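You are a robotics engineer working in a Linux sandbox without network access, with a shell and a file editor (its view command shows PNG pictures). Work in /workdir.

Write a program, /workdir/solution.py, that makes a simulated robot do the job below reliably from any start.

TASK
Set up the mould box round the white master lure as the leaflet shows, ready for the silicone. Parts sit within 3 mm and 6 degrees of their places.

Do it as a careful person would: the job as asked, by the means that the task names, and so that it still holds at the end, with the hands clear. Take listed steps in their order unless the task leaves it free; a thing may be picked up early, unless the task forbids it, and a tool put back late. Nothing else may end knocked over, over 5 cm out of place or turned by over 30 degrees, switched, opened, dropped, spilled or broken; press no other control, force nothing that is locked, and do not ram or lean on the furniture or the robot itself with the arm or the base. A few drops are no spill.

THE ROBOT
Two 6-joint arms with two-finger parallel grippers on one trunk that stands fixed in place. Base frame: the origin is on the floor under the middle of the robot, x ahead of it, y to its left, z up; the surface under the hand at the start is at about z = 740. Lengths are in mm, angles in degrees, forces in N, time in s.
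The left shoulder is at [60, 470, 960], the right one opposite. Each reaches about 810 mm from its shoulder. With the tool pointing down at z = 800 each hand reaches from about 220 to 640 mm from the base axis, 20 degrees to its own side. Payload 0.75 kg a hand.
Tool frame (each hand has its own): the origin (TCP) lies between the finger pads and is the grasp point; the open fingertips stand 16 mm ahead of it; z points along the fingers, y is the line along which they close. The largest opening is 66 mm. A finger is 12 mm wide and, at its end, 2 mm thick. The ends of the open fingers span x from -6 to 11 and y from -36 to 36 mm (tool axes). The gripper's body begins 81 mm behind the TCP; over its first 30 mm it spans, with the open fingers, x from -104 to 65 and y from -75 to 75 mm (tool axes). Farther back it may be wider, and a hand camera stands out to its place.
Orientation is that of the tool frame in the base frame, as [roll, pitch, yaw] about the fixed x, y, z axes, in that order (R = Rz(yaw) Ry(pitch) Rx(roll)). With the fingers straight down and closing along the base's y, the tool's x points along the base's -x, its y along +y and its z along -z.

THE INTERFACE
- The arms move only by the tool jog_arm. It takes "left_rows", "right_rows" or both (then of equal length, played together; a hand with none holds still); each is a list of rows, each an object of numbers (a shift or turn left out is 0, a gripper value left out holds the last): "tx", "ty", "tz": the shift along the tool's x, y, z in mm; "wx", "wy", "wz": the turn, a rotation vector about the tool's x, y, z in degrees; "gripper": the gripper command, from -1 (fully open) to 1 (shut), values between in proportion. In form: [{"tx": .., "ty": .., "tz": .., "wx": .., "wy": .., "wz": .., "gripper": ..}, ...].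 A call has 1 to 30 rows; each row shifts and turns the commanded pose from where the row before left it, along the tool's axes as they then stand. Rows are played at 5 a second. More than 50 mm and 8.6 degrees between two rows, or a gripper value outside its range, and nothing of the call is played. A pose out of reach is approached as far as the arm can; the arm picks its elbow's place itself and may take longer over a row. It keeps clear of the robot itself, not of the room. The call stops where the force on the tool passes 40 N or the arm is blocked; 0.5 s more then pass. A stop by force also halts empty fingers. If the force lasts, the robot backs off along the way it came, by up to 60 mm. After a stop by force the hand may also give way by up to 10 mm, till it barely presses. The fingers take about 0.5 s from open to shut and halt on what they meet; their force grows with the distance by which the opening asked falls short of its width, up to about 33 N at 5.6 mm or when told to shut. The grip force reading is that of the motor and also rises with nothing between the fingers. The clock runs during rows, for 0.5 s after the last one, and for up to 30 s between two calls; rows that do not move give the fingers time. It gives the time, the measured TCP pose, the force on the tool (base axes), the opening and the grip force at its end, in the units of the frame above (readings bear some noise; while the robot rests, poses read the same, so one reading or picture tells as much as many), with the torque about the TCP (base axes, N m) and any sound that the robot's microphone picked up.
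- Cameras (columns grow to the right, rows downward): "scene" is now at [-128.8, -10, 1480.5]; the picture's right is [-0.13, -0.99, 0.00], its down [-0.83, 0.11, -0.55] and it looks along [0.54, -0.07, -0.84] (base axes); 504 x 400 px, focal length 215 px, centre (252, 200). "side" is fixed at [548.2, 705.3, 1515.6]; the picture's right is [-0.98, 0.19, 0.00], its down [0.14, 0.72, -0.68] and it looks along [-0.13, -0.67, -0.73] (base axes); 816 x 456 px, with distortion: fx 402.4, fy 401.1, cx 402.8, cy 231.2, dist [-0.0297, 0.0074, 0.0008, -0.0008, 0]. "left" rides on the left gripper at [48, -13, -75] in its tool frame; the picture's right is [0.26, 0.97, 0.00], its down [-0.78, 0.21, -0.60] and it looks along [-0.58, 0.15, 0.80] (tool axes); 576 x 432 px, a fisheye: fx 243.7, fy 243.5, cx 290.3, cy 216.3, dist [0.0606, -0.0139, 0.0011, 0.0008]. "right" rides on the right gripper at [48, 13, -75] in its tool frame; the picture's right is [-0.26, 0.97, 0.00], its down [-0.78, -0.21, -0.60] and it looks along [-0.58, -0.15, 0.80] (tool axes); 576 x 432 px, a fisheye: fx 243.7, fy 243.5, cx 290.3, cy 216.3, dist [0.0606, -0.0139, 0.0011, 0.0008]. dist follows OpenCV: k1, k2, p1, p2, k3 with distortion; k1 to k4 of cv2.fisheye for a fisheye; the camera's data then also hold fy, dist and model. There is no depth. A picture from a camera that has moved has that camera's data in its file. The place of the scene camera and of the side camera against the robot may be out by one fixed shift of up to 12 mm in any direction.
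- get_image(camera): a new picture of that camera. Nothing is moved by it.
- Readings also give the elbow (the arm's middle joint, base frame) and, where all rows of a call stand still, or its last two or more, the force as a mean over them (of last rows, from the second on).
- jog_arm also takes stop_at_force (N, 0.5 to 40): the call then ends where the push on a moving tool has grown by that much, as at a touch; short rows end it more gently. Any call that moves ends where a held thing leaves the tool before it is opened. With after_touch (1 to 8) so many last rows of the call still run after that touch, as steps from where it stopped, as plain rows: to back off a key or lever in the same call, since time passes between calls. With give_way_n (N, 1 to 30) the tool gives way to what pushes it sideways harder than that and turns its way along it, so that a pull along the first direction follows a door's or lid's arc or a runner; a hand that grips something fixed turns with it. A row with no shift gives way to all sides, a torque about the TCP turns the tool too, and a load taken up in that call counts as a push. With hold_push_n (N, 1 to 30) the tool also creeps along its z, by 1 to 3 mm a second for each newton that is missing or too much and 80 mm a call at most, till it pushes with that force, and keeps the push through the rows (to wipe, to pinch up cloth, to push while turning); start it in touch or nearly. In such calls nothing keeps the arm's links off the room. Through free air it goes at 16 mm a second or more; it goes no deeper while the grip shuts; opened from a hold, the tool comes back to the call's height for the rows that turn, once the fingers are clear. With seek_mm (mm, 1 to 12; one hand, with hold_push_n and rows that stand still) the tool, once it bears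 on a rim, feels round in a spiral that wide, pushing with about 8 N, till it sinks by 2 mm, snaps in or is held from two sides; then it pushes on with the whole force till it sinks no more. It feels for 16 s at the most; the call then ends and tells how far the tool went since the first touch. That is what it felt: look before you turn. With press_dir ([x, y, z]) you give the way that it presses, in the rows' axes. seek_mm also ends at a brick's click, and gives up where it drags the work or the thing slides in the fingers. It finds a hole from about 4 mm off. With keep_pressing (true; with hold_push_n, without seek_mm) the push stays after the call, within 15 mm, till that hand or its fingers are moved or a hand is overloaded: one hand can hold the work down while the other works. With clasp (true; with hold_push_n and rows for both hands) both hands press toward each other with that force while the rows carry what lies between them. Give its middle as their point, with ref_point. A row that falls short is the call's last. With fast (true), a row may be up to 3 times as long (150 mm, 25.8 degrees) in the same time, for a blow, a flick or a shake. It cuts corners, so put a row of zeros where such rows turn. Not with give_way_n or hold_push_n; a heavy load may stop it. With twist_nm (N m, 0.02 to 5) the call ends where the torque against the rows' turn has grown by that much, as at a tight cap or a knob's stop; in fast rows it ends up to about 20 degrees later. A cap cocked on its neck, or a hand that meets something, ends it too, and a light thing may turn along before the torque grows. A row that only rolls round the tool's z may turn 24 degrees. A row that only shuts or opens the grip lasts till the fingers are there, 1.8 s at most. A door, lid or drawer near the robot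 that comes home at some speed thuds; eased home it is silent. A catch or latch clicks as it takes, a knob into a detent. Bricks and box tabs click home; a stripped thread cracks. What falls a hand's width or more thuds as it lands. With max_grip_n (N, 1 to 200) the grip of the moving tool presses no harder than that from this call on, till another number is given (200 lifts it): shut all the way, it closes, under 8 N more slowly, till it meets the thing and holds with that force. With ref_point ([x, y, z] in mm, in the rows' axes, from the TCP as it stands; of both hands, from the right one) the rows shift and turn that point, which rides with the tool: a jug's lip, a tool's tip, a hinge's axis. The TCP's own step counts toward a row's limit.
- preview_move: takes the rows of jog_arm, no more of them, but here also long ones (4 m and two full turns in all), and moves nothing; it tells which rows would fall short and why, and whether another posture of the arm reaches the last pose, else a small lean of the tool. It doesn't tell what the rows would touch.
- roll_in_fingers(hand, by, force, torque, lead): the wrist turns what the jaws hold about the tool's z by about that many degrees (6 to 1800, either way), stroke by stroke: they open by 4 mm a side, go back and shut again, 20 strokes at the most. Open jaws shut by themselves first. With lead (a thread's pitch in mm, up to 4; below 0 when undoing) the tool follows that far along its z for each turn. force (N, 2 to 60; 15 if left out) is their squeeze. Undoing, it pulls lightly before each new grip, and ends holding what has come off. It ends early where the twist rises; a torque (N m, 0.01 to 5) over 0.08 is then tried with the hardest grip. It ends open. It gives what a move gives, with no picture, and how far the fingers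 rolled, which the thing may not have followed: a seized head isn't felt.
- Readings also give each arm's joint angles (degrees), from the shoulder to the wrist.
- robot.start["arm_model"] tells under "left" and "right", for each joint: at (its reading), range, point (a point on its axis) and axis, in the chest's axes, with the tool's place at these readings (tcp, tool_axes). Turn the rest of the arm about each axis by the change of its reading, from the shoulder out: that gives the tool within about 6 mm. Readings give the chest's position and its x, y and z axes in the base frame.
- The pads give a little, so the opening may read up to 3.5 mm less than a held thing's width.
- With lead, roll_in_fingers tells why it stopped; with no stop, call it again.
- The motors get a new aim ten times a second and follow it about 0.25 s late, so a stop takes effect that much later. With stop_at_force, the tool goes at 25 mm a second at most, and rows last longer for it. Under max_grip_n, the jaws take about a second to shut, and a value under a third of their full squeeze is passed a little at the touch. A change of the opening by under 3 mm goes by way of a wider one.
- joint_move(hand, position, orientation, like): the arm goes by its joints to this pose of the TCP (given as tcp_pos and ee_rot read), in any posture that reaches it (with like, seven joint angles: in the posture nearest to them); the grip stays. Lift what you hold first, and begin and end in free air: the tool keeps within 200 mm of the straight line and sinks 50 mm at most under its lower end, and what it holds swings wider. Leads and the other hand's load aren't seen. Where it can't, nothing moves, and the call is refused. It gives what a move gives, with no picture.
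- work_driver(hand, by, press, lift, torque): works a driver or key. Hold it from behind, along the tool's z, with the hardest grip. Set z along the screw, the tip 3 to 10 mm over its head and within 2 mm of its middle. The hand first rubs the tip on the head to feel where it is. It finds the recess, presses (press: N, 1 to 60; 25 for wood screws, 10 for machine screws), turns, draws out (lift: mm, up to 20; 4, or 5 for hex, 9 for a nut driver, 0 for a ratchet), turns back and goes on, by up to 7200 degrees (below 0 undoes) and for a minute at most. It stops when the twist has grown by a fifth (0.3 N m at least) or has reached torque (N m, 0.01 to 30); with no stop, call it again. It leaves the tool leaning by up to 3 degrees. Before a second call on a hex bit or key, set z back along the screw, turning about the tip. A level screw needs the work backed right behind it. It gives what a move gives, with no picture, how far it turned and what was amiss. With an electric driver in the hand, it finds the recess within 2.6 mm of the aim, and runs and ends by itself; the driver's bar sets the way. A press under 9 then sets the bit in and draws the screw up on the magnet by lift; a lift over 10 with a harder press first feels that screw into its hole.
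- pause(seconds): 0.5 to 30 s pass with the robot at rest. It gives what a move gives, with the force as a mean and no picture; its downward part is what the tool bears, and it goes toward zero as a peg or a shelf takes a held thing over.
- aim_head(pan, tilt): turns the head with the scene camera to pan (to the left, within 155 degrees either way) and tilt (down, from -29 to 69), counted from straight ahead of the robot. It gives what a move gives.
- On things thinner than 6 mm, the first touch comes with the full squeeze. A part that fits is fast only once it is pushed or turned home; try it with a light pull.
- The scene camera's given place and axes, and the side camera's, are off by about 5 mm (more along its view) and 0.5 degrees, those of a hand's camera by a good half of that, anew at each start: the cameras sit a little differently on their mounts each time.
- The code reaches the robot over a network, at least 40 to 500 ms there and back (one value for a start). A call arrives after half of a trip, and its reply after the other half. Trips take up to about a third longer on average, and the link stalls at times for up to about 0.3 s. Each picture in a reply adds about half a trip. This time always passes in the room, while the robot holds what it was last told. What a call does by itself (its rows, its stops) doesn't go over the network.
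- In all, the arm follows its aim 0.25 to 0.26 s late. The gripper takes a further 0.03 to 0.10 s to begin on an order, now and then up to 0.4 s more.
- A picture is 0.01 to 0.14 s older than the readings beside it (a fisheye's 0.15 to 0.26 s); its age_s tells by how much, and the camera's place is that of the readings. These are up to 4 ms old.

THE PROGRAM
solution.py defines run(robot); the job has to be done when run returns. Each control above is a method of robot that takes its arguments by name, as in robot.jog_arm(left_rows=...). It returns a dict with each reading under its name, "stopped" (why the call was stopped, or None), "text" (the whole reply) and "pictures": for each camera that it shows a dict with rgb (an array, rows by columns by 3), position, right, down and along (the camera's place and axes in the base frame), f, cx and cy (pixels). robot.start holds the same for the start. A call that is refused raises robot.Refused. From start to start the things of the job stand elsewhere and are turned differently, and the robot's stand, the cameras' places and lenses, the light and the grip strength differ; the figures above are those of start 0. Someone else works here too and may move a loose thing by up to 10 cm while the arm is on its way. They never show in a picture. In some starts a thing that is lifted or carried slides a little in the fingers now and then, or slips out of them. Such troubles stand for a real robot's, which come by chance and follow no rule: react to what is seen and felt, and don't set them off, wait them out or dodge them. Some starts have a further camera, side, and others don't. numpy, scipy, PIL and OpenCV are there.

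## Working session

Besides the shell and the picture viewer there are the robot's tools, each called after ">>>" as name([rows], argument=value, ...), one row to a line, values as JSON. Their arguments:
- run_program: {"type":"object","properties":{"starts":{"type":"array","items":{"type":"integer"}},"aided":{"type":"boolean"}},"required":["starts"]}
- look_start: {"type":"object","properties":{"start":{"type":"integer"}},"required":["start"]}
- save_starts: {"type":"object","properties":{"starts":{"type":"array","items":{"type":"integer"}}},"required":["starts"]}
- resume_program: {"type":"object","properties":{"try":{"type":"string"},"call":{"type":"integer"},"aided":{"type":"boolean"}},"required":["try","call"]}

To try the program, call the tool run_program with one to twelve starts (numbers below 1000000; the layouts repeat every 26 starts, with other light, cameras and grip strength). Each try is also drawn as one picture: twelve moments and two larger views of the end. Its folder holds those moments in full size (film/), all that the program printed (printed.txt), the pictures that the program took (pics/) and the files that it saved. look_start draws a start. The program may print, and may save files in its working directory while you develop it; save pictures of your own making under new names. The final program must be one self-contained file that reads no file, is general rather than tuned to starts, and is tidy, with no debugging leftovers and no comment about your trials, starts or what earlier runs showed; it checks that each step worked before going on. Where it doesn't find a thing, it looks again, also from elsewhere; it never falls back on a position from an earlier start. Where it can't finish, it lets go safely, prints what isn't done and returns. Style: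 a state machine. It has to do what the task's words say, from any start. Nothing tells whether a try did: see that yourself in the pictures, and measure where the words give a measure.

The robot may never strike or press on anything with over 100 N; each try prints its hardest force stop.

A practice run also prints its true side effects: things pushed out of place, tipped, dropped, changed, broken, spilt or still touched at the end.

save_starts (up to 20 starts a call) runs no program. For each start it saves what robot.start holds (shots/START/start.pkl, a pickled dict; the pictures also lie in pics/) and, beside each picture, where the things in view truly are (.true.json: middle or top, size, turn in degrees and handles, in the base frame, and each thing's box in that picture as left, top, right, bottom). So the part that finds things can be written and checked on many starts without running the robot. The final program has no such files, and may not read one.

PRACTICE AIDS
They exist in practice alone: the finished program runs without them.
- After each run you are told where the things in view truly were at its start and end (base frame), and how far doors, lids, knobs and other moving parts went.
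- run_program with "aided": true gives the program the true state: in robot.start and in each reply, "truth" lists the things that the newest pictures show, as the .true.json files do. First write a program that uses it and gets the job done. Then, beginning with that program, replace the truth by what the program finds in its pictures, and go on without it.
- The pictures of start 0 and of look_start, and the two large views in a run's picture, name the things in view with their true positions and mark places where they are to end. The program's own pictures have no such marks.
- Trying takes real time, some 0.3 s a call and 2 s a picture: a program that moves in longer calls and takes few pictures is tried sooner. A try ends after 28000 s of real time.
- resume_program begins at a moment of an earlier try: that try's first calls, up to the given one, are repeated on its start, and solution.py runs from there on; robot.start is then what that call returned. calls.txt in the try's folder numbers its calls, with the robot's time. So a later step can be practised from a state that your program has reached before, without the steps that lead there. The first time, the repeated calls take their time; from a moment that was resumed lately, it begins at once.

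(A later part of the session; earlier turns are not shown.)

```bash
cd /workdir; cat parts/60_planner.py
```

```text
# ---------------------------------------------------------------- planning

CRUISE = 835.
EXTRA_LEG = 5.
TAKING, LEAVING = (16, 10, 6), (10, 7, 4.5)


class Stop(collections.namedtuple('Stop', 'arm pose grip askew width opening')):
    """A part's pose with the grip on it and the step by which the open fingers are askew to that."""

    @property
    def tool(self):
        return self.pose @ self.grip @ at_tip(self.askew)


def drawn_back(arm, tools):
    """The two poses by which a hand leaves a meeting with the other: back along its fingers, then off to its own side."""
    back = tools @ shift(0, 0, -RISE)
    return back, shift(0, -80 * HANDS[arm.hand], 0) @ back


def awkwardness(arm, tools, slack=0.):
    q, room = arm.joints_for(tools), from_robot(tools)
    allowed = np.all([room > 3] + [np.abs(q - refused).max(-1) > 10 for refused in arm.refused], 0)
    return np.where(allowed, strain(q, slack) + 3 * ramp(-room, -20, -3), np.inf)


def posture_costs(arm, kind, tools, widths, floor):
    """What speaks against each tool pose, apart from the things round it."""
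    low = np.array([(x, s * y, z, r) for s in (1, -1) for x, y, z, r in (
        (-1.2, 2, 16, 0), (9, 2, 16, 0), (17.5, 30, -51, 10), (-27, 9, -57, 0))] + [(50, 0, -88, 18), (-88, 0, -108, 18)])
    lowest = (tools[..., 2, :3] @ low[:, :3].T + tools[..., 2, 3:] - low[:, 3]).min(-1)
    above = lowest - np.abs(tools[..., 2, 1]) * widths / 2 - floor
    lean = np.degrees(np.arccos(np.clip(-tools[..., 2, 2], -1, 1)))
    lifted = [shift(0, 0, kind.rise) @ tools @ at_tip(np.r_[0, 0, 0, 0, -pitch, 0]) for pitch in {0, kind.pitch}]
    awkward = np.max([awkwardness(arm, tools)] + [awkwardness(arm, over, 5) for over in lifted], 0)
    return np.where(above > -.6, awkward + (lean / 40) ** 2, np.inf)


def grazing_costs(arm, tools):
    """A camera that looks along the table tells badly how far off the seat is."""
    return 8 * ramp(tools[..., 2, :3] @ unit(TIP - arm.mount[:3, 3]), -.65, -.25)


def elbow_room(obstacles, arm, tool, width, margins):
    """The best opening with which to come down to, or go up from, a grip, and the cost of its tightness."""
    way = [shift(0, 0, z) @ tool for z in (0, 6, 14, 28, RISE)]
    body = obstacles.from_body(arm.hand, way[::2])
    if body < 3:
        return width, np.inf
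    closed, options = obstacles.from_fingers(way[:1], width), []
    for margin in margins:
        opening = min(FULLY_OPEN, width + margin)
        room = min(closed, obstacles.from_fingers(way, opening))
        options.append(((max(4 - room, 0) / 2.2) ** 2 + (margins[0] - margin) / 8 if room > -.7 else np.inf, opening))
        if room >= min(4, closed):
            break
    cost, opening = min(options)
    return opening, cost + (max(14 - body, 0) / 7) ** 2


class Station:
    """Poses at which a part may be taken or left, with the cost of each arm, symmetry and grip there."""

    def __init__(self, kind, poses, arms, obstacles, margins, held=None, skews=None, drop=0):
        self.kind, self.poses, self.arms, self.obstacles, self.margins = kind, np.array(poses), arms, obstacles, margins
        self.lift = shift(0, 0, drop + kind.drop * (margins is LEAVING))
        self.grips, self.widths, self.grip_costs = (
            (kind.grips, kind.widths, kind.grip_costs) if held is None else (held.grip[None], np.array([held.width]), 0))
        self.skews = np.zeros((len(poses), 3)) if skews is None else np.array(skews)
        holds = kind.symmetries[:, None] @ self.grips @ shift(TIP)
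        self.costs = np.zeros((len(arms), len(poses), *holds.shape[:2]), np.float32)
        for some in (slice(first, first + 40) for first in range(0, len(poses), 40)):
            floors = (self.poses[some, 2, :3] @ kind.cloud.T + self.poses[some, 2, 3:]).min(1)[:, None, None]
            tips = self.lift @ self.poses[some, None, None] @ holds
            tips[..., :3, :3] = np.array([rot(w) for w in self.skews[some]])[:, None, None] @ tips[..., :3, :3]
            for a, arm in enumerate(arms):
                self.costs[a, some] = (posture_costs(arm, kind, tips @ shift(-TIP), self.widths, floors)
                                       + grazing_costs(arm, tips) * (margins is LEAVING))
        self.costs += (norm(self.skews, axis=1) / 7 + 3 * self.skews.any(1))[:, None, None]
        self.best, self.stops = self.costs.min(2), {}

    def stop(self, a, k, g):
        """The stop for these choices; None if it had yet to be checked for room, which may have changed its cost."""
        s = self.costs[a, k, :, g].argmin()
        if (a, k, s, g) in self.stops:
            return self.stops[a, k, s, g]
        T, skew = self.poses[k] @ self.kind.symmetries[s], np.radians(norm(self.skews[k]))
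        width = self.widths[g] / np.cos(skew) + 10 * np.tan(skew)
        askew = np.r_[0, 0, 0, self.skews[k] @ (T @ self.grips[g])[:3, :3]]
        stop = Stop(self.arms[a], T, self.grips[g], askew, self.widths[g], None)
        opening, cost = elbow_room(self.obstacles, stop.arm, self.lift @ stop.tool, width, self.margins)
        self.stops[a, k, s, g] = stop._replace(opening=opening)
        self.costs[a, k, s, g] += cost if opening > width + 3 else np.inf
        self.best[a, k, g] = self.costs[a, k, :, g].min()
        return None

    def cheapest(self):
        while self.best.size and np.isfinite(self.best.min()):
            found = self.stop(*np.unravel_index((self.best + self.grip_costs).argmin(), self.best.shape))
            if found:
                return found
        return None

    def options(self, arm):
        """The cost and the best stop for each grip that the arm can use here."""
        a, found = self.arms.index(arm), []
        for g, grip_cost in enumerate(self.grip_costs):
            stop = None
            while not stop and np.isfinite(self.best[a, :, g].min()):
                stop = self.stop(a, self.best[a, :, g].argmin(), g)
            found += [(self.best[a, :, g].min() + grip_cost, stop)] * bool(stop)
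        return found


def taking_station(scene, arms, part, but=()):
    kind, lying = part.kind, abs(part.pose[2, 2]) < .5
    skews = [Z * skew for skew in kind.skews if lying or kind.name != 'post' or abs(skew) < 20]
    length = part.pose[:3, np.ptp(kind.cloud, axis=0).argmax()]
    skews += [length * roll for roll in kind.rolls[1:] if abs(length[2]) < .7]
    station = Station(kind, [part.pose] * len(skews), arms, Obstacles(scene.things([part, *but])), TAKING, skews=skews)
    station.grip_costs = kind.grip_costs + sum(1.5 * kind.grips_like(grip) for grip in scene.failed_grips[kind][1:])
    return station


def free_spots(scene, part, attitudes=None, count=1200):
    """Poses on bare, level ground: by default upright or resting as now, and lying for a peg that is on its head."""
    kind, ground, found = part.kind, Obstacles(scene.things([part])), []
    now = kind.levelled(part.pose[:3, :3])
    for R in attitudes or [np.eye(3)] + [now] * int(now[2, 2] < .5) + [ry(90)] * int(now[2, 2] < -.5 and kind.name == 'peg'):
        cloud = kind.cloud @ R.T
        foot = np.vstack([cloud[:, :2] + 14 * unit(cloud[:, :2]), cloud[::3, :2], cloud[::3, :2] / 2, (0, 0)])
        xy = np.r_[RNG.uniform((260, -200), (600, 200), (3 * count, 2)), RNG.uniform((260, -520), (660, 460), (2 * count, 2))]
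        spots = np.array([pose(rz(RNG.uniform(0, 360)), (x, y, 0)) for x, y in RNG.permutation(xy)])
        points = (foot @ spots[:, :2, :2].transpose(0, 2, 1) + spots[:, None, :2, 3]).reshape(-1, 2)
        floors = ground.floor(points).reshape(len(spots), -1)
        level = (np.ptp(floors, axis=1) < .5) & np.isin(floors[:, 0].round(), (TABLE, BOARD))
        for other in (other for other in scene.parts if other is not part):
            at = np.einsum('nij,ni->nj', spots[:, :2, :2], other.pose[:2, 3] - spots[:, :2, 3])
            level &= (np.abs(at) > np.abs(cloud[:, :2]).max(0) + 24).any(1)
        spots[:, 2, 3] = floors[:, 0] - cloud[:, 2].min()
        found += list(spots[level][:max(150, 2 * count * 105 // (len(kind.symmetries) * len(kind.grips)))] @ pose(R))
    return found


def cheapest_chain(start, seat, spots=None):
    """The cost and the stops of the best way to the seat, by up to two spots where the part is set down between."""
    grip_costs = start.grip_costs
    while True:
        held, rested = [start.best.min(1) + grip_costs], []
        for _ in range(2 if spots and len(spots.poses) else 0):
            rested.append((held[-1][:, None] + spots.best).min((0, 2)) + EXTRA_LEG)
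            held.append((rested[-1][:, None] + spots.best).min(1) + grip_costs)
        totals = np.array(held) + seat.best.min(1)
        if not np.isfinite(totals.min()):
            return np.inf, []
        legs, a, g = np.unravel_index(totals.argmin(), totals.shape)
        chain = [(seat, a, seat.best[a, :, g].argmin(), g)]
        for leg in reversed(range(legs)):
            k = (rested[leg] + spots.best[a, :, g]).argmin()
            chain.append((spots, a, k, g))
            a, g = np.unravel_index((held[leg] + spots.best[:, k]).argmin(), held[leg].shape)
            chain.append((spots, a, k, g))
        chain.append((start, a, start.best[a, :, g].argmin(), g))
        stops = [station.stop(a, k, g) for station, a, k, g in reversed(chain)]
        if all(stops):
            return totals.min(), stops


def pairing_costs(kind, gives, takes):
    """The cost of each grip of one hand with each symmetry and grip of the other; infinite where the hands would meet."""
    def balls(stops, symmetries):
        sets = [(stop.grip, hand_balls(stop.width + 12)) for _, stop in stops]
        return np.array([[apply(S @ grip, b[:, :3]) for grip, b in sets] for S in symmetries], np.float32)

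    radii, theirs = hand_balls(0)[:, 3], balls(takes, kind.symmetries)
    room = np.array([(cdist(theirs.reshape(-1, 3), own) - radii).min(1).reshape(theirs.shape[:3]) - radii
                     for own in balls(gives, [np.eye(4)])[0]]).min(3)
    costs = np.array([cost for cost, _ in gives])[:, None, None] + [cost for cost, _ in takes]
    return np.where(room > 3, costs + 2 * ramp(-room, -20, -3), np.inf)


def passing_room(grips):
    """How far each hand's body stays from the other hand while it comes or goes along its fingers."""
    ways = {arm: [grip @ shift(0, 0, -back) for back in (RISE / 3, RISE * 2 / 3, RISE)] for arm, grip in grips.items()}
    return min(Obstacles([(HAND_BODY, grips[other]), *finger_poses(grips[other], 20)]).from_body(arm.hand, ways[arm])
               for arm, other in itertools.permutations(grips))


def meeting_poses(grips, count=300):
    """Poses in the air for a part with the left and the right hand on it, each wrist toward its own side."""
    left, right = (apply(grip, (0, 0, -WRIST_TO_TCP)) for grip in grips)
    across = unit(left - right)
    up = unit(np.cross(np.cross(across, left + right), across))
    R = Rotation.from_rotvec(RNG.normal(size=(count, 3)) * (20, 25, 25), degrees=True).as_matrix()
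    poses = np.tile(np.eye(4), (count, 1, 1))
    poses[:, :3, :3] = R @ np.array([np.cross(across, up), across, up])
    poses[:, :3, 3] = RNG.uniform((330, -100, 860), (500, 100, 980), (count, 3))
    return poses


def plan_hand_over(scene, part, gives, taker, seat):
    """How the part is best passed to the other hand: the cost, the giver's choice, and both hands' stops in the air."""
    kind, giver = part.kind, gives[0][1].arm
    takes = seat.options(taker)
    if not takes and seat.options(giver):
        relays = [(cost, Stop(taker, None, grip, None, width, None))
                  for cost, grip, width in zip(kind.grip_costs, kind.grips, kind.widths)]
        ways_back = pairing_costs(kind, relays, seat.options(giver)).min((1, 2))
        takes = [(cost + EXTRA_LEG, stop) for cost, (_, stop) in zip(ways_back, relays)]
    best, obstacles = (np.inf, None, None, None), Obstacles(scene.things([part]))
    costs = pairing_costs(kind, gives, takes) if takes else np.zeros(0)
    for flat in np.argsort(costs, axis=None)[:1500]:
        i, s, j = np.unravel_index(flat, costs.shape)
        if not costs[i, s, j] < best[0] - 1:
            break
        give, take, S = gives[i][1], takes[j][1], kind.symmetries[s]
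        grips = {giver: give.grip, taker: S @ take.grip}
        if passing_room(grips) < 6:
            continue
        poses = meeting_poses([grips[arm] for arm in seat.arms])
        awkward = sum(awkwardness(arm, tools) / 3 for arm, grip in grips.items()
                      for tools in (poses @ grip, *drawn_back(arm, poses @ grip)))
        awkward[(poses[:, 2, :3] @ kind.cloud.T).min(1) + poses[:, 2, 3] < CRUISE] = np.inf
        T, cost = poses[awkward.argmin()], costs[i, s, j] + awkward.min()
        if cost < best[0] and min(obstacles.from_body(arm.hand, [T @ grip]) for arm, grip in grips.items()) > 20:
            best = cost, give, *(Stop(arm, at, stop.grip, np.zeros(6), stop.width, min(FULLY_OPEN, stop.width + 14))
                                 for arm, at, stop in ((giver, T, give), (taker, T @ S, take)))
    return best


Errand = collections.namedtuple('Errand', 'part place take spot passed')


def plan_detour(scene, arms, part, place, start, seat, limit):
    """A way for a part that no hand takes straight to its seat at less than the limit: by the table or from hand to hand."""
    if not part.kind.wall:
        spots = Station(part.kind, free_spots(scene, part), arms, start.obstacles, TAKING[:2])
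        stops = cheapest_chain(start, seat, spots)[1]
        if stops:
            return Errand(part, place, stops[0], stops[1].pose if len(stops) > 2 else None, False)
    ways = [plan_hand_over(scene, part, start.options(giver), taker, seat)
            for giver, taker in (arms, arms[::-1]) if start.options(giver)]
    cost, take, _, _ = min(ways, key=lambda way: way[0], default=(np.inf,) * 4)
    return Errand(part, place, take, None, True) if cost + EXTRA_LEG < limit else None


def plan(scene, arms, parts, places):
    """Shares out the parts among the places; gives the errand to do first."""
    starts = [taking_station(scene, arms, part) for part in parts]
    around = Obstacles(scene.things(parts if len(parts) == 1 else ()))
    seats = [Station(place.kind, scene.seats(place), arms, around, LEAVING) for place in places]
    chains = [[cheapest_chain(start, seat) for seat in seats] for start in starts]
    costs = np.array([[min(cost, 2 * EXTRA_LEG + 4) for cost, _ in row] for row in chains])
    for i, j in sorted(zip(*linear_sum_assignment(costs)), key=lambda pair: -costs[pair]):
        cost, stops = chains[i][j]
        errand = cost > EXTRA_LEG + 1 and plan_detour(scene, arms, parts[i], places[j], starts[i], seats[j], cost)
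        if errand or stops:
            return errand or Errand(parts[i], places[j], stops[0], None, False)
    return None


def plan_clearing(scene, arms, part):
    """A loose neighbour that keeps the hands from a part, with the errand that takes it well out of the way."""
    loose = sorted((other for other in scene.parts if not other.place),
                   key=lambda other: norm(other.pose[:3, 3] - part.pose[:3, 3]))
    for other in loose[1:4] * (not taking_station(scene, arms, part).cheapest()):
        if taking_station(scene, arms, part, [other]).cheapest():
            busy = np.array([thing.pose[:3, 3] for thing in scene.parts])
            spots = sorted(free_spots(scene, other), key=lambda T: -norm(busy - T[:3, 3], axis=1).min())
            start = taking_station(scene, arms, other)
            stops = cheapest_chain(start, Station(other.kind, spots[:len(spots) // 3], arms, start.obstacles, TAKING[:2]))[1]
            if stops:
                return Errand(other, None, stops[0], stops[1].pose, False)
    return None


def carried_points(arm):
    tips = [TIP + (x, y, 0) for x in (-5, 5) for y in (-35, 35)]
    return np.vstack([tips, apply(arm.hold, arm.part.kind.cloud)]) if arm.part else np.array(tips)


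def raised(arm, q, height):
    """The posture straight above q in which all that the hand carries is at least so high."""
    T = arm.tool_at(q)
    lift = height - apply(T, carried_points(arm))[:, 2].min()
    if lift < 3:
        return q
    q = arm.joints_for(shift(0, 0, lift) @ T)
    stretch = max(24 - q[2], 0)
    return np.clip(q + stretch * np.array([0, -.5, 1, 0, -.5, 0]), (-170, -90, 0, -170, 14, -172), (170, 90, 160, 170, 112, 172))


def way_room(obstacles, arm, postures):
    """The least distance from anything that the hand keeps on its way through the postures."""
    tools = [arm.tool_at(a + (b - a) * share) for a, b in zip(postures, postures[1:])
             for share in np.linspace(0, 1, 2 + int(np.abs(b - a).max() / 2.5))]
    carried = obstacles.distance(np.vstack([apply(T, carried_points(arm)) for T in tools])).min()
    return min(carried, obstacles.from_fingers(tools, arm.opening), obstacles.from_body(arm.hand, tools),
               from_robot(np.array(tools)).min() + 18)


def route(things, arm, goal):
    """Joint waypoints that lead over all the things to the goal."""
    obstacles, ways = Obstacles(things), []
    ends = min(way_room(obstacles, arm, [q, q]) for q in (arm.joints, goal))
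    far = norm(arm.tool_at(goal)[:3, 3] - arm.tool[:3, 3]) > 40 or np.abs(goal - arm.joints).max() > 12
    for detour, height in itertools.product((0, .5, 1), (0, CRUISE, CRUISE + 40, CRUISE + 90)[int(far):]):
        first, last = raised(arm, arm.joints, height), raised(arm, goal, height)
        between = (first + last) / 2
        middle = raised(arm, between * (1 - detour) + detour * np.r_[between[0], arm.home[1:3], between[3:]], height)
        way = [first, *[middle] * (detour > 0), last, last, goal]
        room = way_room(obstacles, arm, [arm.joints] + way)
        crossing = way_room(obstacles, arm, way[:-1])
        if room > min(8, ends - 1.5) and crossing > (18 if far else min(8, ends - 1.5)):
            return way
        ways.append((min(room + 8, crossing), way))
    room, way = max(ways, key=lambda option: option[0])
    if room < 4:
        raise Setback('there is no clear way for the arm')
    return way


def viewpoint(scene, arms, points, distances, but=(), eye=None, count=3000):
    """The arm and tool pose that show the most of the points, from the nearest or else from the given eye."""
    options = []
    for arm in arms:
        leans = Rotation.from_rotvec(RNG.normal(size=(count, 3)) * (20, 20, 0), degrees=True)
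        tools = np.tile(np.eye(4), (count, 1, 1))
        tools[:, :3, :3] = (leans * Rotation.from_rotvec(RNG.uniform(-180, 180, (count, 1)) * Z, degrees=True)).as_matrix() @ DOWN
        ahead = np.c_[np.full(count, 30), np.zeros(count), RNG.uniform(*distances, count) - 75]
        aimed = RNG.choice(points, count) - np.einsum('nij,nj->ni', tools[:, :3, :3], ahead)
        tools[:, :3, 3] = aimed if eye is None else eye - tools[:, :3, :3] @ arm.mount[:3, 3]
        costs = awkwardness(arm, tools)
        options += [(arm, tools[i], costs[i]) for i in np.flatnonzero(costs < 2)[:120]]

    def gain(option, blockers=()):
        arm, tool, cost = option
        view = arm.imagine(tool)
        near = np.minimum(1.2 * distances[0] / norm(points - view.eye, axis=1), 1) ** 2
        return (view.sees(points, blockers, 2) * near).sum() / (1 + .15 * cost)

    obstacles = Obstacles(scene.things())
    clear = (o for o in sorted(options, key=gain, reverse=True)
             if min(obstacles.from_fingers([o[1]], FULLY_OPEN), obstacles.from_body(o[0].hand, [o[1]])) > 20)
    best = max(itertools.islice(clear, 12), key=lambda o: gain(o, scene.things(but)), default=None)
    return best and best[:2]
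```

```bash
cd /workdir; cat parts/40_scene.py
```

```text
# ---------------------------------------------------------------- kinds of part and how they are gripped

RISE = 45.
Pinch = collections.namedtuple('Pinch', 'at facings width cost tilts', defaults=[55])


class Kind:
    """A kind of part.

    rims: the heights over its seat at which it passes an edge; pinches: where and how it may be gripped;
    skews, rolls: the angles by which the fingers may be askew to it, about the vertical and about its length;
    drop: the height from which it may be left to settle; pitch: the angle at which it is fed in, one corner first;
    blind: the cost of a grip that shows the camera no end of it; swing: the angle by which it readily turns between the fingers;
    margins: how much better a picture has to fit it slid, and turned, in the fingers for that to be believed.
    """

    def __init__(self, name, shape, rims, symmetries, pinches, skews=(), rolls=(),
                 drop=0, pitch=0, blind=0, swing=1.5, margins=(.13, .2)):
        self.name, self.shape, self.rims, self.wall = name, shape, rims, 'wall' in name
        self.drop, self.pitch, self.swing, self.margins = drop, pitch, swing, margins
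        self.skews, self.rolls = ([0] + [sign * a for a in angles for sign in (1, -1)] for angles in (skews, rolls))
        self.rise = max(RISE, rims[0] + 14)
        self.symmetries = np.array([pose(R) for R in symmetries])
        self.faces = np.r_[np.eye(3), -np.eye(3)] if len(shape.skin) else shape.solids[0].planes[:, :3]
        cloud = np.vstack([shape.corners, shape.creases[::2, :3], shape.skin[::20, :3]])
        chosen = [0]
        while len(chosen) < 60:
            chosen.append(norm(cloud[:, None] - cloud[chosen], axis=2).min(1).argmax())
        self.cloud = cloud[chosen]
        choices = [(pinch, facing, tilt) for pinch in pinches for facing in pinch.facings
                   for tilt in range(-pinch.tilts, pinch.tilts + 1, 5)]
        self.grips = np.array([pose(facing @ ry(tilt) @ DOWN, pinch.at) @ shift(-TIP) for pinch, facing, tilt in choices])
        self.widths = np.array([pinch.width for pinch, _, _ in choices])
        sights = np.array([apply(inv(grip), self.cloud) for grip in self.grips]) - CAMERA_AT
        aside = np.degrees(np.arctan2(sights[..., 0], sights[..., 2])).max(1)
        self.grip_costs = np.array([pinch.cost for pinch, _, _ in choices]) + blind * ramp(aside, 4, 14)

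    def grips_like(self, grip):
        return np.array([norm(gap(grip @ shift(TIP), other @ shift(TIP)) * (1, 1, 1, .4, .4, .4)) < 6 for other in self.grips])

    def levelled(self, R):
        """The attitude nearest to R in which the part rests on level ground."""
        return turn_onto(min(self.faces @ R.T, key=lambda face: face[2]), -Z) @ R


def turns(count):
    return [rz(360 * i / count) for i in range(count)]


def wall_pinches(along_top, lying):
    """Grips on a wall's top edge, and across its face for when it lies flat."""
    return ([Pinch((x, 0, z), turns(1), 4.6, abs(x) / 60 + (z - 10) / 10) for x in along_top for z in (10, 15)]
            + [Pinch((x, y, 0), [rx(90) @ R for R in turns(2)], 50, 6 - y, tilts)
               for x in lying for y, tilts in ((1.5, 10), (0, 35))])


ACROSS, ALONG, SKEWS = turns(2), turns(4)[1::2], (15, 30, 45)
BELLY_UP = [R @ ry(2) @ rx(180) @ ry(-2) for R in ACROSS]
KINDS = {kind.name: kind for kind in (
    Kind('bed', BED, [RECESS_DEPTH], turns(1), [Pinch((x, 0, -1), ACROSS, 58, abs(x) / 15) for x in (0, 15, -15, 35, -35)],
         rolls=(5, 10), drop=3),
    Kind('lure', LURE, [7], turns(1),
         [Pinch((x, y, z), facings, width, abs(x + 18) / 12) for z, facings in ((-4, ACROSS), (4, BELLY_UP))
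          for x, y, width in ((-12, 0, 36), (-25, 0, 37), (4, -.5, 34), (-50, -1.5, 30))], skews=SKEWS, drop=6, blind=1),
    Kind('wedge', WEDGE, [POCKET_DEPTH], turns(1), [Pinch((2, 0, 0), ACROSS, 17, 0), Pinch((0, 0, 0), ALONG, 28, 0)],
         skews=SKEWS[:2], drop=.5, margins=(.24, .26)),
    Kind('peg', PEG, [HOLE_DEPTH], turns(24),
         [Pinch((x, 0, z), turns(1), 8.3, abs(x) / 4 + (z - 2) / 2, 75) for x, z in ((0, 2), (1.5, 2), (-1.5, 2), (0, 5))]
         + [Pinch((0, 0, -2), [rx(180)], 8.3, 1)]),
    Kind('post', POST, [SOCKET_DEPTH + BED_RISE, SOCKET_DEPTH], turns(4) + [R @ rx(180) for R in turns(4)],
         [Pinch((0, 0, z), turns(1), 19.7, cost, 90) for z, cost in ((13, 0), (19, .3), (3, .8))]
         + [Pinch((0, 0, 0), [rx(90)], 62, 6, 90)], skews=SKEWS, rolls=SKEWS, swing=5),
    Kind('long wall', LONG_WALL, [62 - SOCKET_DEPTH, BED_RISE], turns(2),
         wall_pinches((-75, -60, -45, -20, 0, 20, 45), (0, 35, -35)),
         skews=SKEWS[:1], rolls=(4, 8), pitch=3.8, blind=3, margins=(.13, .05)),
    Kind('short wall', SHORT_WALL, [62 - SOCKET_DEPTH, BED_RISE], turns(2),
         wall_pinches((0, 8, -8, 16, -16), (0, 14, -14)), skews=SKEWS[:1], pitch=12))}


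class Part:
    """A part with its pose, the fixture that it moves with, the place that it has been put in, and whether it has tumbled."""

    def __init__(self, kind, T, on=None, tumbled=False):
        self.kind, self.pose, self.on, self.place, self.tumbled = KINDS[kind], T, on, None, tumbled or T[2, 2] < .5


class Place:
    """Where a part belongs, in the frame of the plate or of the bed."""

    def __init__(self, kind, on, at, yaws=(0,)):
        self.kind, self.on, self.poses, self.part = KINDS[kind], on, [pose(rz(yaw), at) for yaw in yaws], None

    def outward(self, base):
        return unit(base[:3, :2] @ self.poses[0][:2, 3])


def places_in_order():
    """The leaflet's steps after the plate, each a list of places."""
    return [[Place('bed', 'plate', (0, 0, PLATE_TOP - RECESS_DEPTH + 8), (0, 180))],
            [Place('lure', 'bed', (-9.5, 2, BED_TOP + LURE_RISE))],
            [Place('wedge', 'bed', (83.9, 0, BED_TOP - POCKET_DEPTH + 9.5))],
            [Place('peg', 'bed', (x, y, BED_TOP - HOLE_DEPTH + 10.5)) for x, y in HOLES],
            [Place('post', 'plate', (x, y, PLATE_TOP - SOCKET_DEPTH + 31)) for x, y in SOCKETS],
            [Place('long wall', 'plate', (0, y, PLATE_TOP + 25)) for y in (32, -32)],
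            [Place('short wall', 'plate', (x, 0, PLATE_TOP + 25), (90,)) for x in (103, -103)]]


# ---------------------------------------------------------------- the table and what is in the way on it

def finger_cloud():
    points = np.vstack([polyhedron(solid.points, 5 if i == 0 else 12)[:, :3] for i, solid in enumerate(FINGERS[1].solids)])
    return np.vstack([FINGERS[1].solids[0].points, points[np.unique((points / 5).round(), axis=0, return_index=True)[1]]])


FINGER_CLOUD = finger_cloud()
HAND_BALLS = np.array([(x, y, -96, 16) for x in (-16, 16) for y in np.linspace(-62, 62, 7)]
                      + [(x, y, z, 18) for x, z in ((-88, -108), (-74, -122)) for y in (-8, 8)]
                      + [(-45, 0, -122, 24), (0, 0, -130, 42), (0, 0, -170, 42), (0, 0, -205, 46)], float)
FINGER_BALLS = np.array([(4, 1, 12, 6), (3.5, 2.5, 3, 8), (2.5, 5, -9, 10.5),
                         (1, 9, -24, 15), (0, 14, -42, 21), (0, 18, -64, 25)])
GUARD_BALLS = np.array([(0, 0, -40, 72), (-90, 0, -125, 38), (0, 0, -200, 46)], float)
LEAFLET_HALF, LEAFLET_LENGTH, LEAFLET_LEAN = 208., 290., 25.
LEAFLET = Shape([Solid([(x, y, z) for y in (-LEAFLET_HALF, LEAFLET_HALF)
                        for x, _, z in (0 * X, 220 * X, ry(LEAFLET_LEAN) @ Z * LEAFLET_LENGTH)])],
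                [apply_to_creases(pose(ry(LEAFLET_LEAN - 90)),
                                  rim(rectangle(LEAFLET_LENGTH / 2, LEAFLET_HALF, (LEAFLET_LENGTH / 2, 0)), 0, Z, 6))])
TABLE_WIDTH, TABLE_CORNER = 1200., 180.
TABLE_OUTLINE = np.array([(0, 0), (560, 0), (560, TABLE_WIDTH),
                          *circle(TABLE_CORNER, (TABLE_CORNER, TABLE_WIDTH - TABLE_CORNER), 24)[6:13]])
ROOM = Shape([Solid([(x * (1 + (x == 560)), y, z) for x, y in TABLE_OUTLINE for z in (-60, 0)]),
              block((-600, 1200), (-100, 0), (-60, 900))],
             [edge[None] for edge in rim(TABLE_OUTLINE, 0, Z, 8) if edge[0] < 559])
ROBOT = Shape([block((-600, 135), (-700, 700), (0, 865))])


def from_robot(tools):
    """How far the hand stays outside the zone that the robot keeps free round its own stand."""
    x, _, z = np.moveaxis(tools[..., :3, :3] @ GUARD_BALLS[:, :3].T + tools[..., :3, 3:], -2, 0)
    return (np.hypot(np.maximum(x - 160, 0), np.maximum(z - 850, 0)) - GUARD_BALLS[:, 3]).min(-1)


def hand_balls(opening):
    """Middles and radii of balls that take in either hand, in its tool frame."""
    half = np.vstack([FINGER_BALLS + (0, opening / 2, 0, 0), (50, 13, -88, 18)])
    return np.vstack([HAND_BALLS, half, half * (1, -1, 1, 1)])


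class Scene:
    """What is known to stand where."""

    def __init__(self):
        self.fixtures = {'robot': (ROBOT, np.eye(4))}
        self.parts, self.dropped, self.failed_grips = [], set(), collections.defaultdict(list)
        self.steps = places_in_order()

    @property
    def places(self):
        return sum(self.steps, [])

    def next_places(self):
        """The empty places of the first step that is not done."""
        return next(filter(None, ([place for place in places if not place.part] for places in self.steps)), [])

    def parts_of(self, kind):
        return [part for part in self.parts if part.kind is kind]

    def pose_of(self, fixture):
        return self.fixtures[fixture][1]

    def move(self, fixture, T):
        """Takes a fixture to a new pose, with the parts on it."""
        shape, old = self.fixtures[fixture]
        self.fixtures[fixture] = shape, T
        for part in self.parts:
            if part.on == fixture:
                part.pose = T @ inv(old) @ part.pose

    def base_of(self, place):
        return self.pose_of('plate') if place.on == 'plate' else self.parts_of(KINDS['bed'])[0].pose

    def seats(self, place):
        return [self.base_of(place) @ T for T in place.poses]

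    def assembly(self):
        """The plate and the upper edges of what is seated in it, as one shape, and the parts that went into that."""
        parts = [part for part in self.parts if part.place and part.place.on == 'plate']
        solids, creases = list(PLATE.solids), [PLATE.creases]
        for part in parts:
            T = inv(self.pose_of('plate')) @ part.pose
            edges = apply_to_creases(T, part.kind.shape.creases)
            solids += [Solid(apply(T, solid.points)) for solid in part.kind.shape.solids]
            creases.append(edges[edges[:, 2] > edges[:, 2].max() - 1])
        return Shape(solids, creases), parts

    def things(self, but=()):
        """Shape and pose of everything, leaving out the named fixtures and the given parts."""
        return ([thing for name, thing in self.fixtures.items() if name not in but]
                + [(part.kind.shape, part.pose) for part in self.parts if part not in but])


class Obstacles:
    """Convex solids in the base frame, for quick distances."""

    def __init__(self, things):
        solids = [(solid, T, shape.berth) for shape, T in things for solid in shape.solids]
        self.planes = [solid.planes @ inv(T) - (0, 0, 0, berth) for solid, T, berth in solids]
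        corners = [np.vstack([apply(T, solid.points) + side * berth for side in (1, -1)]) for solid, T, berth in solids]
        self.low, self.high = np.array([c.min(0) for c in corners]), np.array([c.max(0) for c in corners])

    def distance(self, points, within=25.):
        """Each point's distance from the nearest solid, up to a limit."""
        found = np.full(len(points), within)
        for i in np.flatnonzero(((points.min(0) - within < self.high) & (points.max(0) + within > self.low)).all(1)):
            outside = np.maximum(self.low[i] - points, points - self.high[i]).max(1)
            near = outside < found
            if near.any():
                d = (points[near] @ self.planes[i][:, :3].T + self.planes[i][:, 3]).max(1)
                found[near] = np.minimum(found[near], np.maximum(d, outside[near]))
        return found

    def floor(self, points):
        """The height of the highest surface at each point's x and y."""
        found = np.zeros(len(points))
        for planes, low, high in zip(self.planes, self.low, self.high):
            inside = np.flatnonzero(((points[:, :2] > low[:2]) & (points[:, :2] < high[:2])).all(1))
            if len(inside):
                up = planes[:, 2] > -1e-3
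                rise = np.where(up, np.maximum(planes[:, 2], 1e-3), planes[:, 2])
                z = -(points[inside, :2] @ planes[:, :2].T + planes[:, 3]) / rise
                top = z[:, up].min(1)
                found[inside] = np.maximum(found[inside], top * (top > z[:, ~up].max(1)))
        return found

    def from_fingers(self, tools, opening):
        points = np.vstack([(FINGER_CLOUD + (0, opening / 2, 0)) * (1, side, 1) for side in (1, -1)])
        return self.distance(np.vstack([apply(T, points) for T in tools])).min()

    def from_body(self, hand, tools):
        balls = np.vstack([HAND_BALLS, (50, 13 * HANDS[hand], -88, 18)])
        return (self.distance(np.vstack([apply(T, balls[:, :3]) for T in tools]), 70) - np.tile(balls[:, 3], len(tools))).min()
```

```bash
cd /workdir; cat parts/50_arm.py; cat parts/25_parts.py
```

```text
# ---------------------------------------------------------------- one arm

ROW_KEYS = ('tx', 'ty', 'tz', 'wx', 'wy', 'wz')
SAG, SAG_PER_LOAD = np.array([0, .1, .27, 0, 0, 0]), np.array([0, .18, 0, 0, 0, 0])
FRICTION, FRICTION_PER_LOAD = np.array([.17, .3, .33, .18, .14, .15]), np.array([0, .13, 0, 0, 0, 0])
BACK_OFF = np.array([.25, .45, .5, .4, .4, .4])
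HIGHEST_AIMS, LEAST_ELBOW = np.array([180, 69.8, 180, 180, 180, 180]), 15
FULLY_OPEN, FULL_FORCE = 66., 200


class Setback(Exception):
    """A step did not go as it should."""


def grip_command(opening):
    return float(np.clip(1 - 2 * opening / FULLY_OPEN, -1, 1))


def within_reach(q):
    return q[1] < HIGHEST_AIMS[1] + .8 and q[2] > LEAST_ELBOW


def tool_jacobian(hand, q, point):
    """How a point riding on the tool (mm) and the tool's turn (degrees) follow the joints."""
    _, axes, points = links(hand, q)
    return np.vstack([np.radians(np.cross(axes, point - points)).T, axes.T])


class Arm:
    """An arm with its calibration, its hand camera and the allowance for its joints' friction."""

    def __init__(self, robot, hand):
        self.robot, self.hand = robot, hand
        self.errors = np.zeros(15)
        self.read(robot.start)
        self.aim, self.sense, self.refused = self.joints.copy(), np.zeros(6), []
        self.sag, self.friction = SAG.copy(), FRICTION.copy()
        self.lens = View(robot.start['pictures'][hand])
        tool = forward(hand, self.joints)
        self.told_mount = pose(tool[:3, :3].T @ self.lens.pose[:3, :3], CAMERA_AT * (1, HANDS[hand], 1))
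        self.told_shift = self.lens.eye - (tool @ self.told_mount)[:3, 3]
        self.home = inverse(hand, pose(ry(5) @ DOWN, (300, -470 * HANDS[hand], 960)))
        self.mount, self.tint = self.told_mount.copy(), np.zeros(3)
        self.part, self.width, self.hold, self.gripped, self.sounded = None, 0., None, None, False

    def read(self, reply):
        """Joint angles that agree best with both the joint and the pose readings."""
        hand = self.hand
        q = np.delete(np.array(reply[hand + '_joint angles'], float), 2)
        T, told = forward(hand, q), Rotation.from_euler('xyz', reply[hand + '_ee_rot'], degrees=True).as_matrix()
        miss = np.r_[reply[hand + '_tcp_pos'] - T[:3, 3], rotvec(told @ T[:3, :3].T)]
        J = tool_jacobian(hand, q, T[:3, 3])
        self.joints = q + np.linalg.solve(J.T @ J + np.eye(6), J.T @ miss)
        self.opening, self.reply = reply[hand + '_opening'], reply

    def ends(self, errors):
        """The errors of the shoulder's place and of the tool's, as poses before and after the joints."""
        base = shift(shoulder(self.hand))
        return base @ step(errors[6:12]) @ inv(base), shift(errors[12:])

    def tool_at(self, q, errors=None):
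        errors = self.errors if errors is None else errors
        before, after = self.ends(errors)
        return before @ forward(self.hand, q + errors[:6]) @ after

    def joints_for(self, T):
        before, after = self.ends(self.errors)
        return inverse(self.hand, inv(before) @ T @ inv(after)) - self.errors[:6]

    @property
    def tool(self):
        return self.tool_at(self.joints)

    @property
    def holding(self):
        return bool(self.part) and self.opening > max(self.width - 8, 1.5)

    @property
    def sight(self):
        """The direction from the camera to the held part, in the tool's axes."""
        return unit(self.hold[:3, 3] - self.mount[:3, 3])

    def things(self):
        """Shape and pose of the hand and of what it holds."""
        tool = self.tool
        held = [(self.part.kind.shape, tool @ self.hold)] if self.part else []
        return [(HAND_BODY, tool), *finger_poses(tool, self.opening), *held]

    def look(self):
        view = View(self.robot.get_image(camera=self.hand)['pictures'][self.hand])
        q = inverse(self.hand, shift(-self.told_shift) @ view.pose @ inv(self.told_mount))
        self.joints = self.joints if np.abs(q - self.joints).max() > 3 else q
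        view.arm, view.joints, view.opening = self, self.joints, self.opening
        return self.place_view(view)

    def place_view(self, view):
        view.mount, view.pose = self.mount, self.tool_at(view.joints) @ self.mount
        return view

    def imagine(self, tool):
        """A view that tells what the camera would take in with the open hand at that pose."""
        view = copy.copy(self.lens)
        view.arm, view.opening, view.mount, view.pose = self, FULLY_OPEN, self.mount, tool @ self.mount
        return view

    def play(self, aims, opening=None, **options):
        """Leads the joints' aims through the list; returns False if the robot broke the move off."""
        rows, q = [], self.aim
        for goal in np.minimum(aims, HIGHEST_AIMS):
            for count in itertools.count(1):
                tools = [forward(self.hand, q + (goal - q) * i / count) for i in range(count + 1)]
                steps = np.array([gap(a, b) for a, b in zip(tools, tools[1:])])
                if max(norm(steps[:, :3], axis=1).max() / 40, norm(steps[:, 3:], axis=1).max() / 8,
                       np.abs(goal - q).max() / count / 9) < 1:
                    break
            rows += [dict(zip(ROW_KEYS, s.round(6).tolist())) for s in steps]
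            q = goal
        if opening is not None:
            rows[0]['gripper'] = grip_command(opening)
        for first in range(0, len(rows), 30):
            reply = self.robot.jog_arm(**{self.hand + '_rows': rows[first:first + 30]}, **options)
            self.read(reply)
            if reply['stopped'] or 'short by' in reply['text']:
                self.aim, self.sense = self.joints.copy(), np.zeros(6)
                self.refused += [q] * (not reply['stopped'])
                return False
        self.aim = q
        return True

    def lag(self, q, sense):
        """How far the joints come to rest from their aims after moving in the given senses."""
        load = gravity_load(self.hand, q)[1]
        return self.sag + SAG_PER_LOAD * load - sense * (self.friction + FRICTION_PER_LOAD * load)

    def learn(self, miss):
        """Moves down teach the sag of all joints, moves up the shoulder's friction."""
        miss = np.clip(miss, -.8, .8)
        lesson = miss * (.25 + .6 * miss ** 2 / (miss ** 2 + .12))
        if self.sense[1] < 0:
            lesson = lesson * np.eye(6)[1] / 2
            self.friction = np.clip(self.friction + lesson, FRICTION - .7, FRICTION + .7)
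        self.sag = np.clip(self.sag + lesson, SAG - 1.2, SAG + 1.2)

    def follow(self, waypoints, rest=1, free=True, **options):
        """Takes the joints themselves through the waypoints, aiming past each by its friction."""
        if not within_reach(waypoints[-1]):
            raise Setback('the place is out of reach')
        q, sense, aims = self.joints, self.sense, []
        moving = np.abs(np.array(waypoints) - q).max(0) > .07
        for goal in waypoints:
            turned = np.where(np.abs(goal - q) > .02, np.sign(goal - q), sense) * moving
            if np.abs(self.lag(q, turned) - self.lag(q, sense)).max() > .5:
                aims.append(q - self.lag(q, turned * .85))
            aims.append(goal - self.lag(goal, turned))
            q, sense = goal, turned
        done = self.play(aims + aims[-1:] * rest, **options)
        if done:
            self.sense = sense
            self.learn(free * moving * (aims[-1] < HIGHEST_AIMS) * (self.joints - q))
        return done

    def poise(self, tool, **options):
        """Comes to rest at a pose with each joint last turning as it will on the way down from there."""
        goal = self.joints_for(tool)
        back = goal - np.where(self.joints_for(shift(0, 0, -5) @ tool) - goal < -.02, -1, 1) * BACK_OFF
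        return self.follow([back, back, goal], **options)

    def slide(self, tool, **options):
        """Takes the tool straight to a pose."""
        start = self.tool
        way = gap(start, tool)
        count = 1 + int(max(norm(way[:3]) / 12, norm(way[3:]) / 6))
        return self.follow([self.joints_for(start @ step(way * (i + 1) / count)) for i in range(count)], **options)

    def grip(self, opening, force=FULL_FORCE):
        if abs(opening - self.opening) > 1.5:
            self.play([self.aim] * 3, opening, max_grip_n=force)

    def settle(self, q):
        """Goes by the joints to a posture, after which the aim is known again."""
        T = forward(self.hand, q)
        self.read(self.robot.joint_move(hand=self.hand, position=T[:3, 3].tolist(), like=np.insert(q, 2, 0).tolist(),
                                        orientation=Rotation.from_matrix(T[:3, :3]).as_euler('xyz', degrees=True).tolist()))
        self.aim, self.sense = q.copy(), np.zeros(6)


# ---------------------------------------------------------------- the parts, each about its own middle

TABLE, BOARD = 740., 749.
PLATE_TOP, RECESS_DEPTH, SOCKET_DEPTH = 11.25, 2.3, 11.
SOCKETS = [(x, y) for x in (103, -103) for y in (32, -32)]
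BED_TOP, HOLE_DEPTH, POCKET_DEPTH, LURE_RISE = 8., 8.5, 6., 1.1
BED_RISE = 2 * BED_TOP - RECESS_DEPTH
HOLES = [(x, y) for x in (-79, 66.2) for y in (19, -19)]
CAVITY_X = [-84.5, -83, -80, -76, -70, -62, -54, -45, -35, -25, -12, 0, 15, 30, 45, 58, 62, 65]
CAVITY_LEFT = [1.2, 3.5, 7.2, 9.9, 12.3, 14.7, 16.6, 18.6, 20.6, 21.2, 20.1, 18.4, 15.2, 11.8, 8.5, 5.5, 4.2, 1.8]
CAVITY_RIGHT = [-.8, -2.8, -5.5, -7.8, -11, -14.4, -16.4, -17.1, -17.5, -17.6, -17.2, -16.8, -14.6, -12, -9.6, -7.1, -5.4, -2.4]
# The lure's cross-sections: x, the middle in y, half the width, half the height.
LURE_SECTIONS = np.array([
    [-74.4, -73, -70, -65, -58, -48, -36, -22, -8, 8, 25, 42, 56, 65.7, 71.1, 74],
    [-1.8, -1.4, -.8, -.7, -1.3, -1.8, -1, .1, -.1, -.8, -1.7, -2.4, -2.6, -2.5, -2.2, -1.9],
    [1, 2.9, 5.8, 8.7, 11.7, 14.8, 16.8, 18.4, 18, 16.7, 13.2, 9.5, 7.3, 5.5, 4.1, 1.3],
    [1, 2.5, 4.2, 5.7, 7, 8.2, 8.8, 9.4, 9.1, 8.4, 7.1, 5.5, 4.2, 3.2, 2.2, .7]])


def plate_shape():
    top, floor = PLATE_TOP, PLATE_TOP - RECESS_DEPTH
    solids = [block((-135, 135), (-60, 60), (-top, top - SOCKET_DEPTH)), block((-92.5, 92.5), (-29.5, 29.5), (0, floor)),
              block((-100.5, 100.5), (-21.5, 21.5), (0, floor))]
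    creases = [prism(rectangle(135, 60), -top, top, 4)]
    for s in (1, -1):
        solids += [block((-135, 135), (s * 42.5, s * 60), (0, top)), block((s * 113.5, s * 135), (-60, 60), (0, top)),
                   block((-92.5, 92.5), (s * 29.5, s * 60), (0, top)), block((s * 100.5, s * 135), (-21.5, 21.5), (0, top))]
        for a, b, inward in (((-90, 29.5), (90, 29.5), -Y), ((100.5, -20), (100.5, 20), -X)):
            a, b = s * np.array(a), s * np.array(b)
            creases += [crease((*a, floor), (*b, floor), s * inward, s * inward, 4),
                        crease((*a, top), (*b, top), -s * inward, -s * inward, 4)]
    for x, y in SOCKETS:
        edge = rim(rectangle(10.5, 10.5, (x, y))[::-1], top)
        creases.append(edge[(np.abs(edge[:, 0]) > 100.5) | (np.abs(edge[:, 1]) > 29.5)])
    return Shape(solids, creases)


def bed_shape():
    corner = [(100, 21), (92.1, 21), (92.1, 29)]
    half = [(x, -y) for x, y in corner[::-1]] + corner
    cavity = list(zip(CAVITY_X, CAVITY_LEFT)) + list(zip(CAVITY_X, CAVITY_RIGHT))[::-1]
    pocket = [(69.2, 4.7), (98.5, 10.6), (98.5, -10.6), (69.2, -4.7)]
    holes = [cavity, pocket] + [circle(5, at)[::-1] for at in HOLES]
    return Shape([block((-100, 100), (-21, 21), (-8, 8)), block((-92.1, 92.1), (-29, 29), (-8, 8))],
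                 [prism(half + [(-x, -y) for x, y in half], -8, 8, 3)] + [rim(np.array(h), BED_TOP, Z, 3) for h in holes])


def lure_shape():
    """The lure as it lies on level ground, its tail a little down."""
    x, a = np.r_[-74.4, -74, np.arange(-73, 74, 2), 73.7, 74], np.arange(24) * np.pi / 12
    middle, width, height = (np.interp(x, LURE_SECTIONS[0], row)[:, None] for row in LURE_SECTIONS[1:])
    bulge = 1 + .07 * np.sin(2 * a) ** 2
    rings = np.stack([x[:, None] + 0 * a, middle + width * np.cos(a) * bulge, height * np.sin(a) * bulge], -1) @ ry(2).T
    return Shape([Solid(rings[i:j:4, ::3].reshape(-1, 3) * (1, .92, .92)) for i, j in ((1, 46), (45, 78))],
                 skin=[skin_of(rings)], berth=1.5)


def wedge_shape():
    points = np.array([(x, side * y, z - 9.5) for side in (1, -1) for x, y, z in (
        (-14.2, 3.8, 0), (14, 10.1, 0), (-14.2, 3.8, 9.9), (14, 10.1, 12.4), (-13.1, 2.8, 14.4), (12.3, 8, 18.8))])
    return Shape([Solid(points)], [polyhedron(points)])


def peg_shape():
    def ring(radius, z):
        return np.c_[circle(radius), np.full(16, z)]
    shoulder_rim = rim(circle(4.45), 8.6)
    shoulder_rim[:, 6:9] = unit(shoulder_rim[:, 9:] + .7 * Z)
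    return Shape([Solid(np.vstack([ring(4.1, -10.5), ring(4.4, 8.6), ring(2.7, 10.7)]))],
                 [rim(circle(4.15), -10.5, -Z), shoulder_rim, rim(circle(2.7), 10.7)],
                 [skin_of(np.array([ring(4.1 + .25 * k, -10 + 18 * k) for k in np.linspace(0, 1, 13)]))])


def post_shape():
    side = [(9.85, -9.85), (9.85, -3.2), (5.4, -3.2), (5.4, 3.2), (9.85, 3.2)]
    outline = [(rz(90 * k) @ (x, y, 0))[:2] for k in range(4) for x, y in side]
    bars = [block((s * 3.2, s * 9.85), (t * 3.2, t * 9.85), (-31, 31)) for s in (1, -1) for t in (1, -1)]
    return Shape([block((-5.4, 5.4), (-5.4, 5.4), (-31, 31))] + bars, [rounded(prism(outline, -31, 31, 1.5, 4), .2)])


def wall_shape(half):
    points = np.array([(s * x, t * y, z) for s in (1, -1) for t in (1, -1) for z in (25, -25)
                       for x, y in ((half - 1.3, 2.3), (half, 1.3))])
    return Shape([Solid(points)], [rounded(polyhedron(points, 2.5), .17)])


def board_shape(fittings):
    """A wooden board, its top at z = 0, with blocks (x, y, half length, half width, height) on it."""
    boxes = [((0, 0, 145, 120), -9, 0)] + [(f[:4], 0, f[4]) for f in fittings]
    return Shape([block((x - a, x + a), (y - b, y + b), (low, high)) for (x, y, a, b), low, high in boxes],
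                 [prism(rectangle(a, b, (x, y)), low, high, 4) for (x, y, a, b), low, high in boxes])


PLATE, BED = plate_shape(), bed_shape()
LURE, WEDGE, PEG, POST = lure_shape(), wedge_shape(), peg_shape(), post_shape()
LONG_WALL, SHORT_WALL = wall_shape(97.1), wall_shape(26.1)
PARTS_BOARD = board_shape([(100, 0, 15, 90, 7)])
WALLS_BOARD = board_shape([(-85, 0, 21, 105, 7)] + [(x + side * 7, end * y, 4, 15, 12) for side in (1, -1) for end in (1, -1)
                                                    for x, y in ((-15, 55), (50, 60), (115, 60))])
LANDMARKS = {'plate': PLATE, 'parts board': PARTS_BOARD, 'walls board': WALLS_BOARD}
RACK = [(kind, pose(rz(-90), (x, y, 28))) for kind, x, y in (
    ('short wall', -15, 55), ('short wall', -15, -55), ('long wall', 50, 0), ('long wall', 115, 0))]
```

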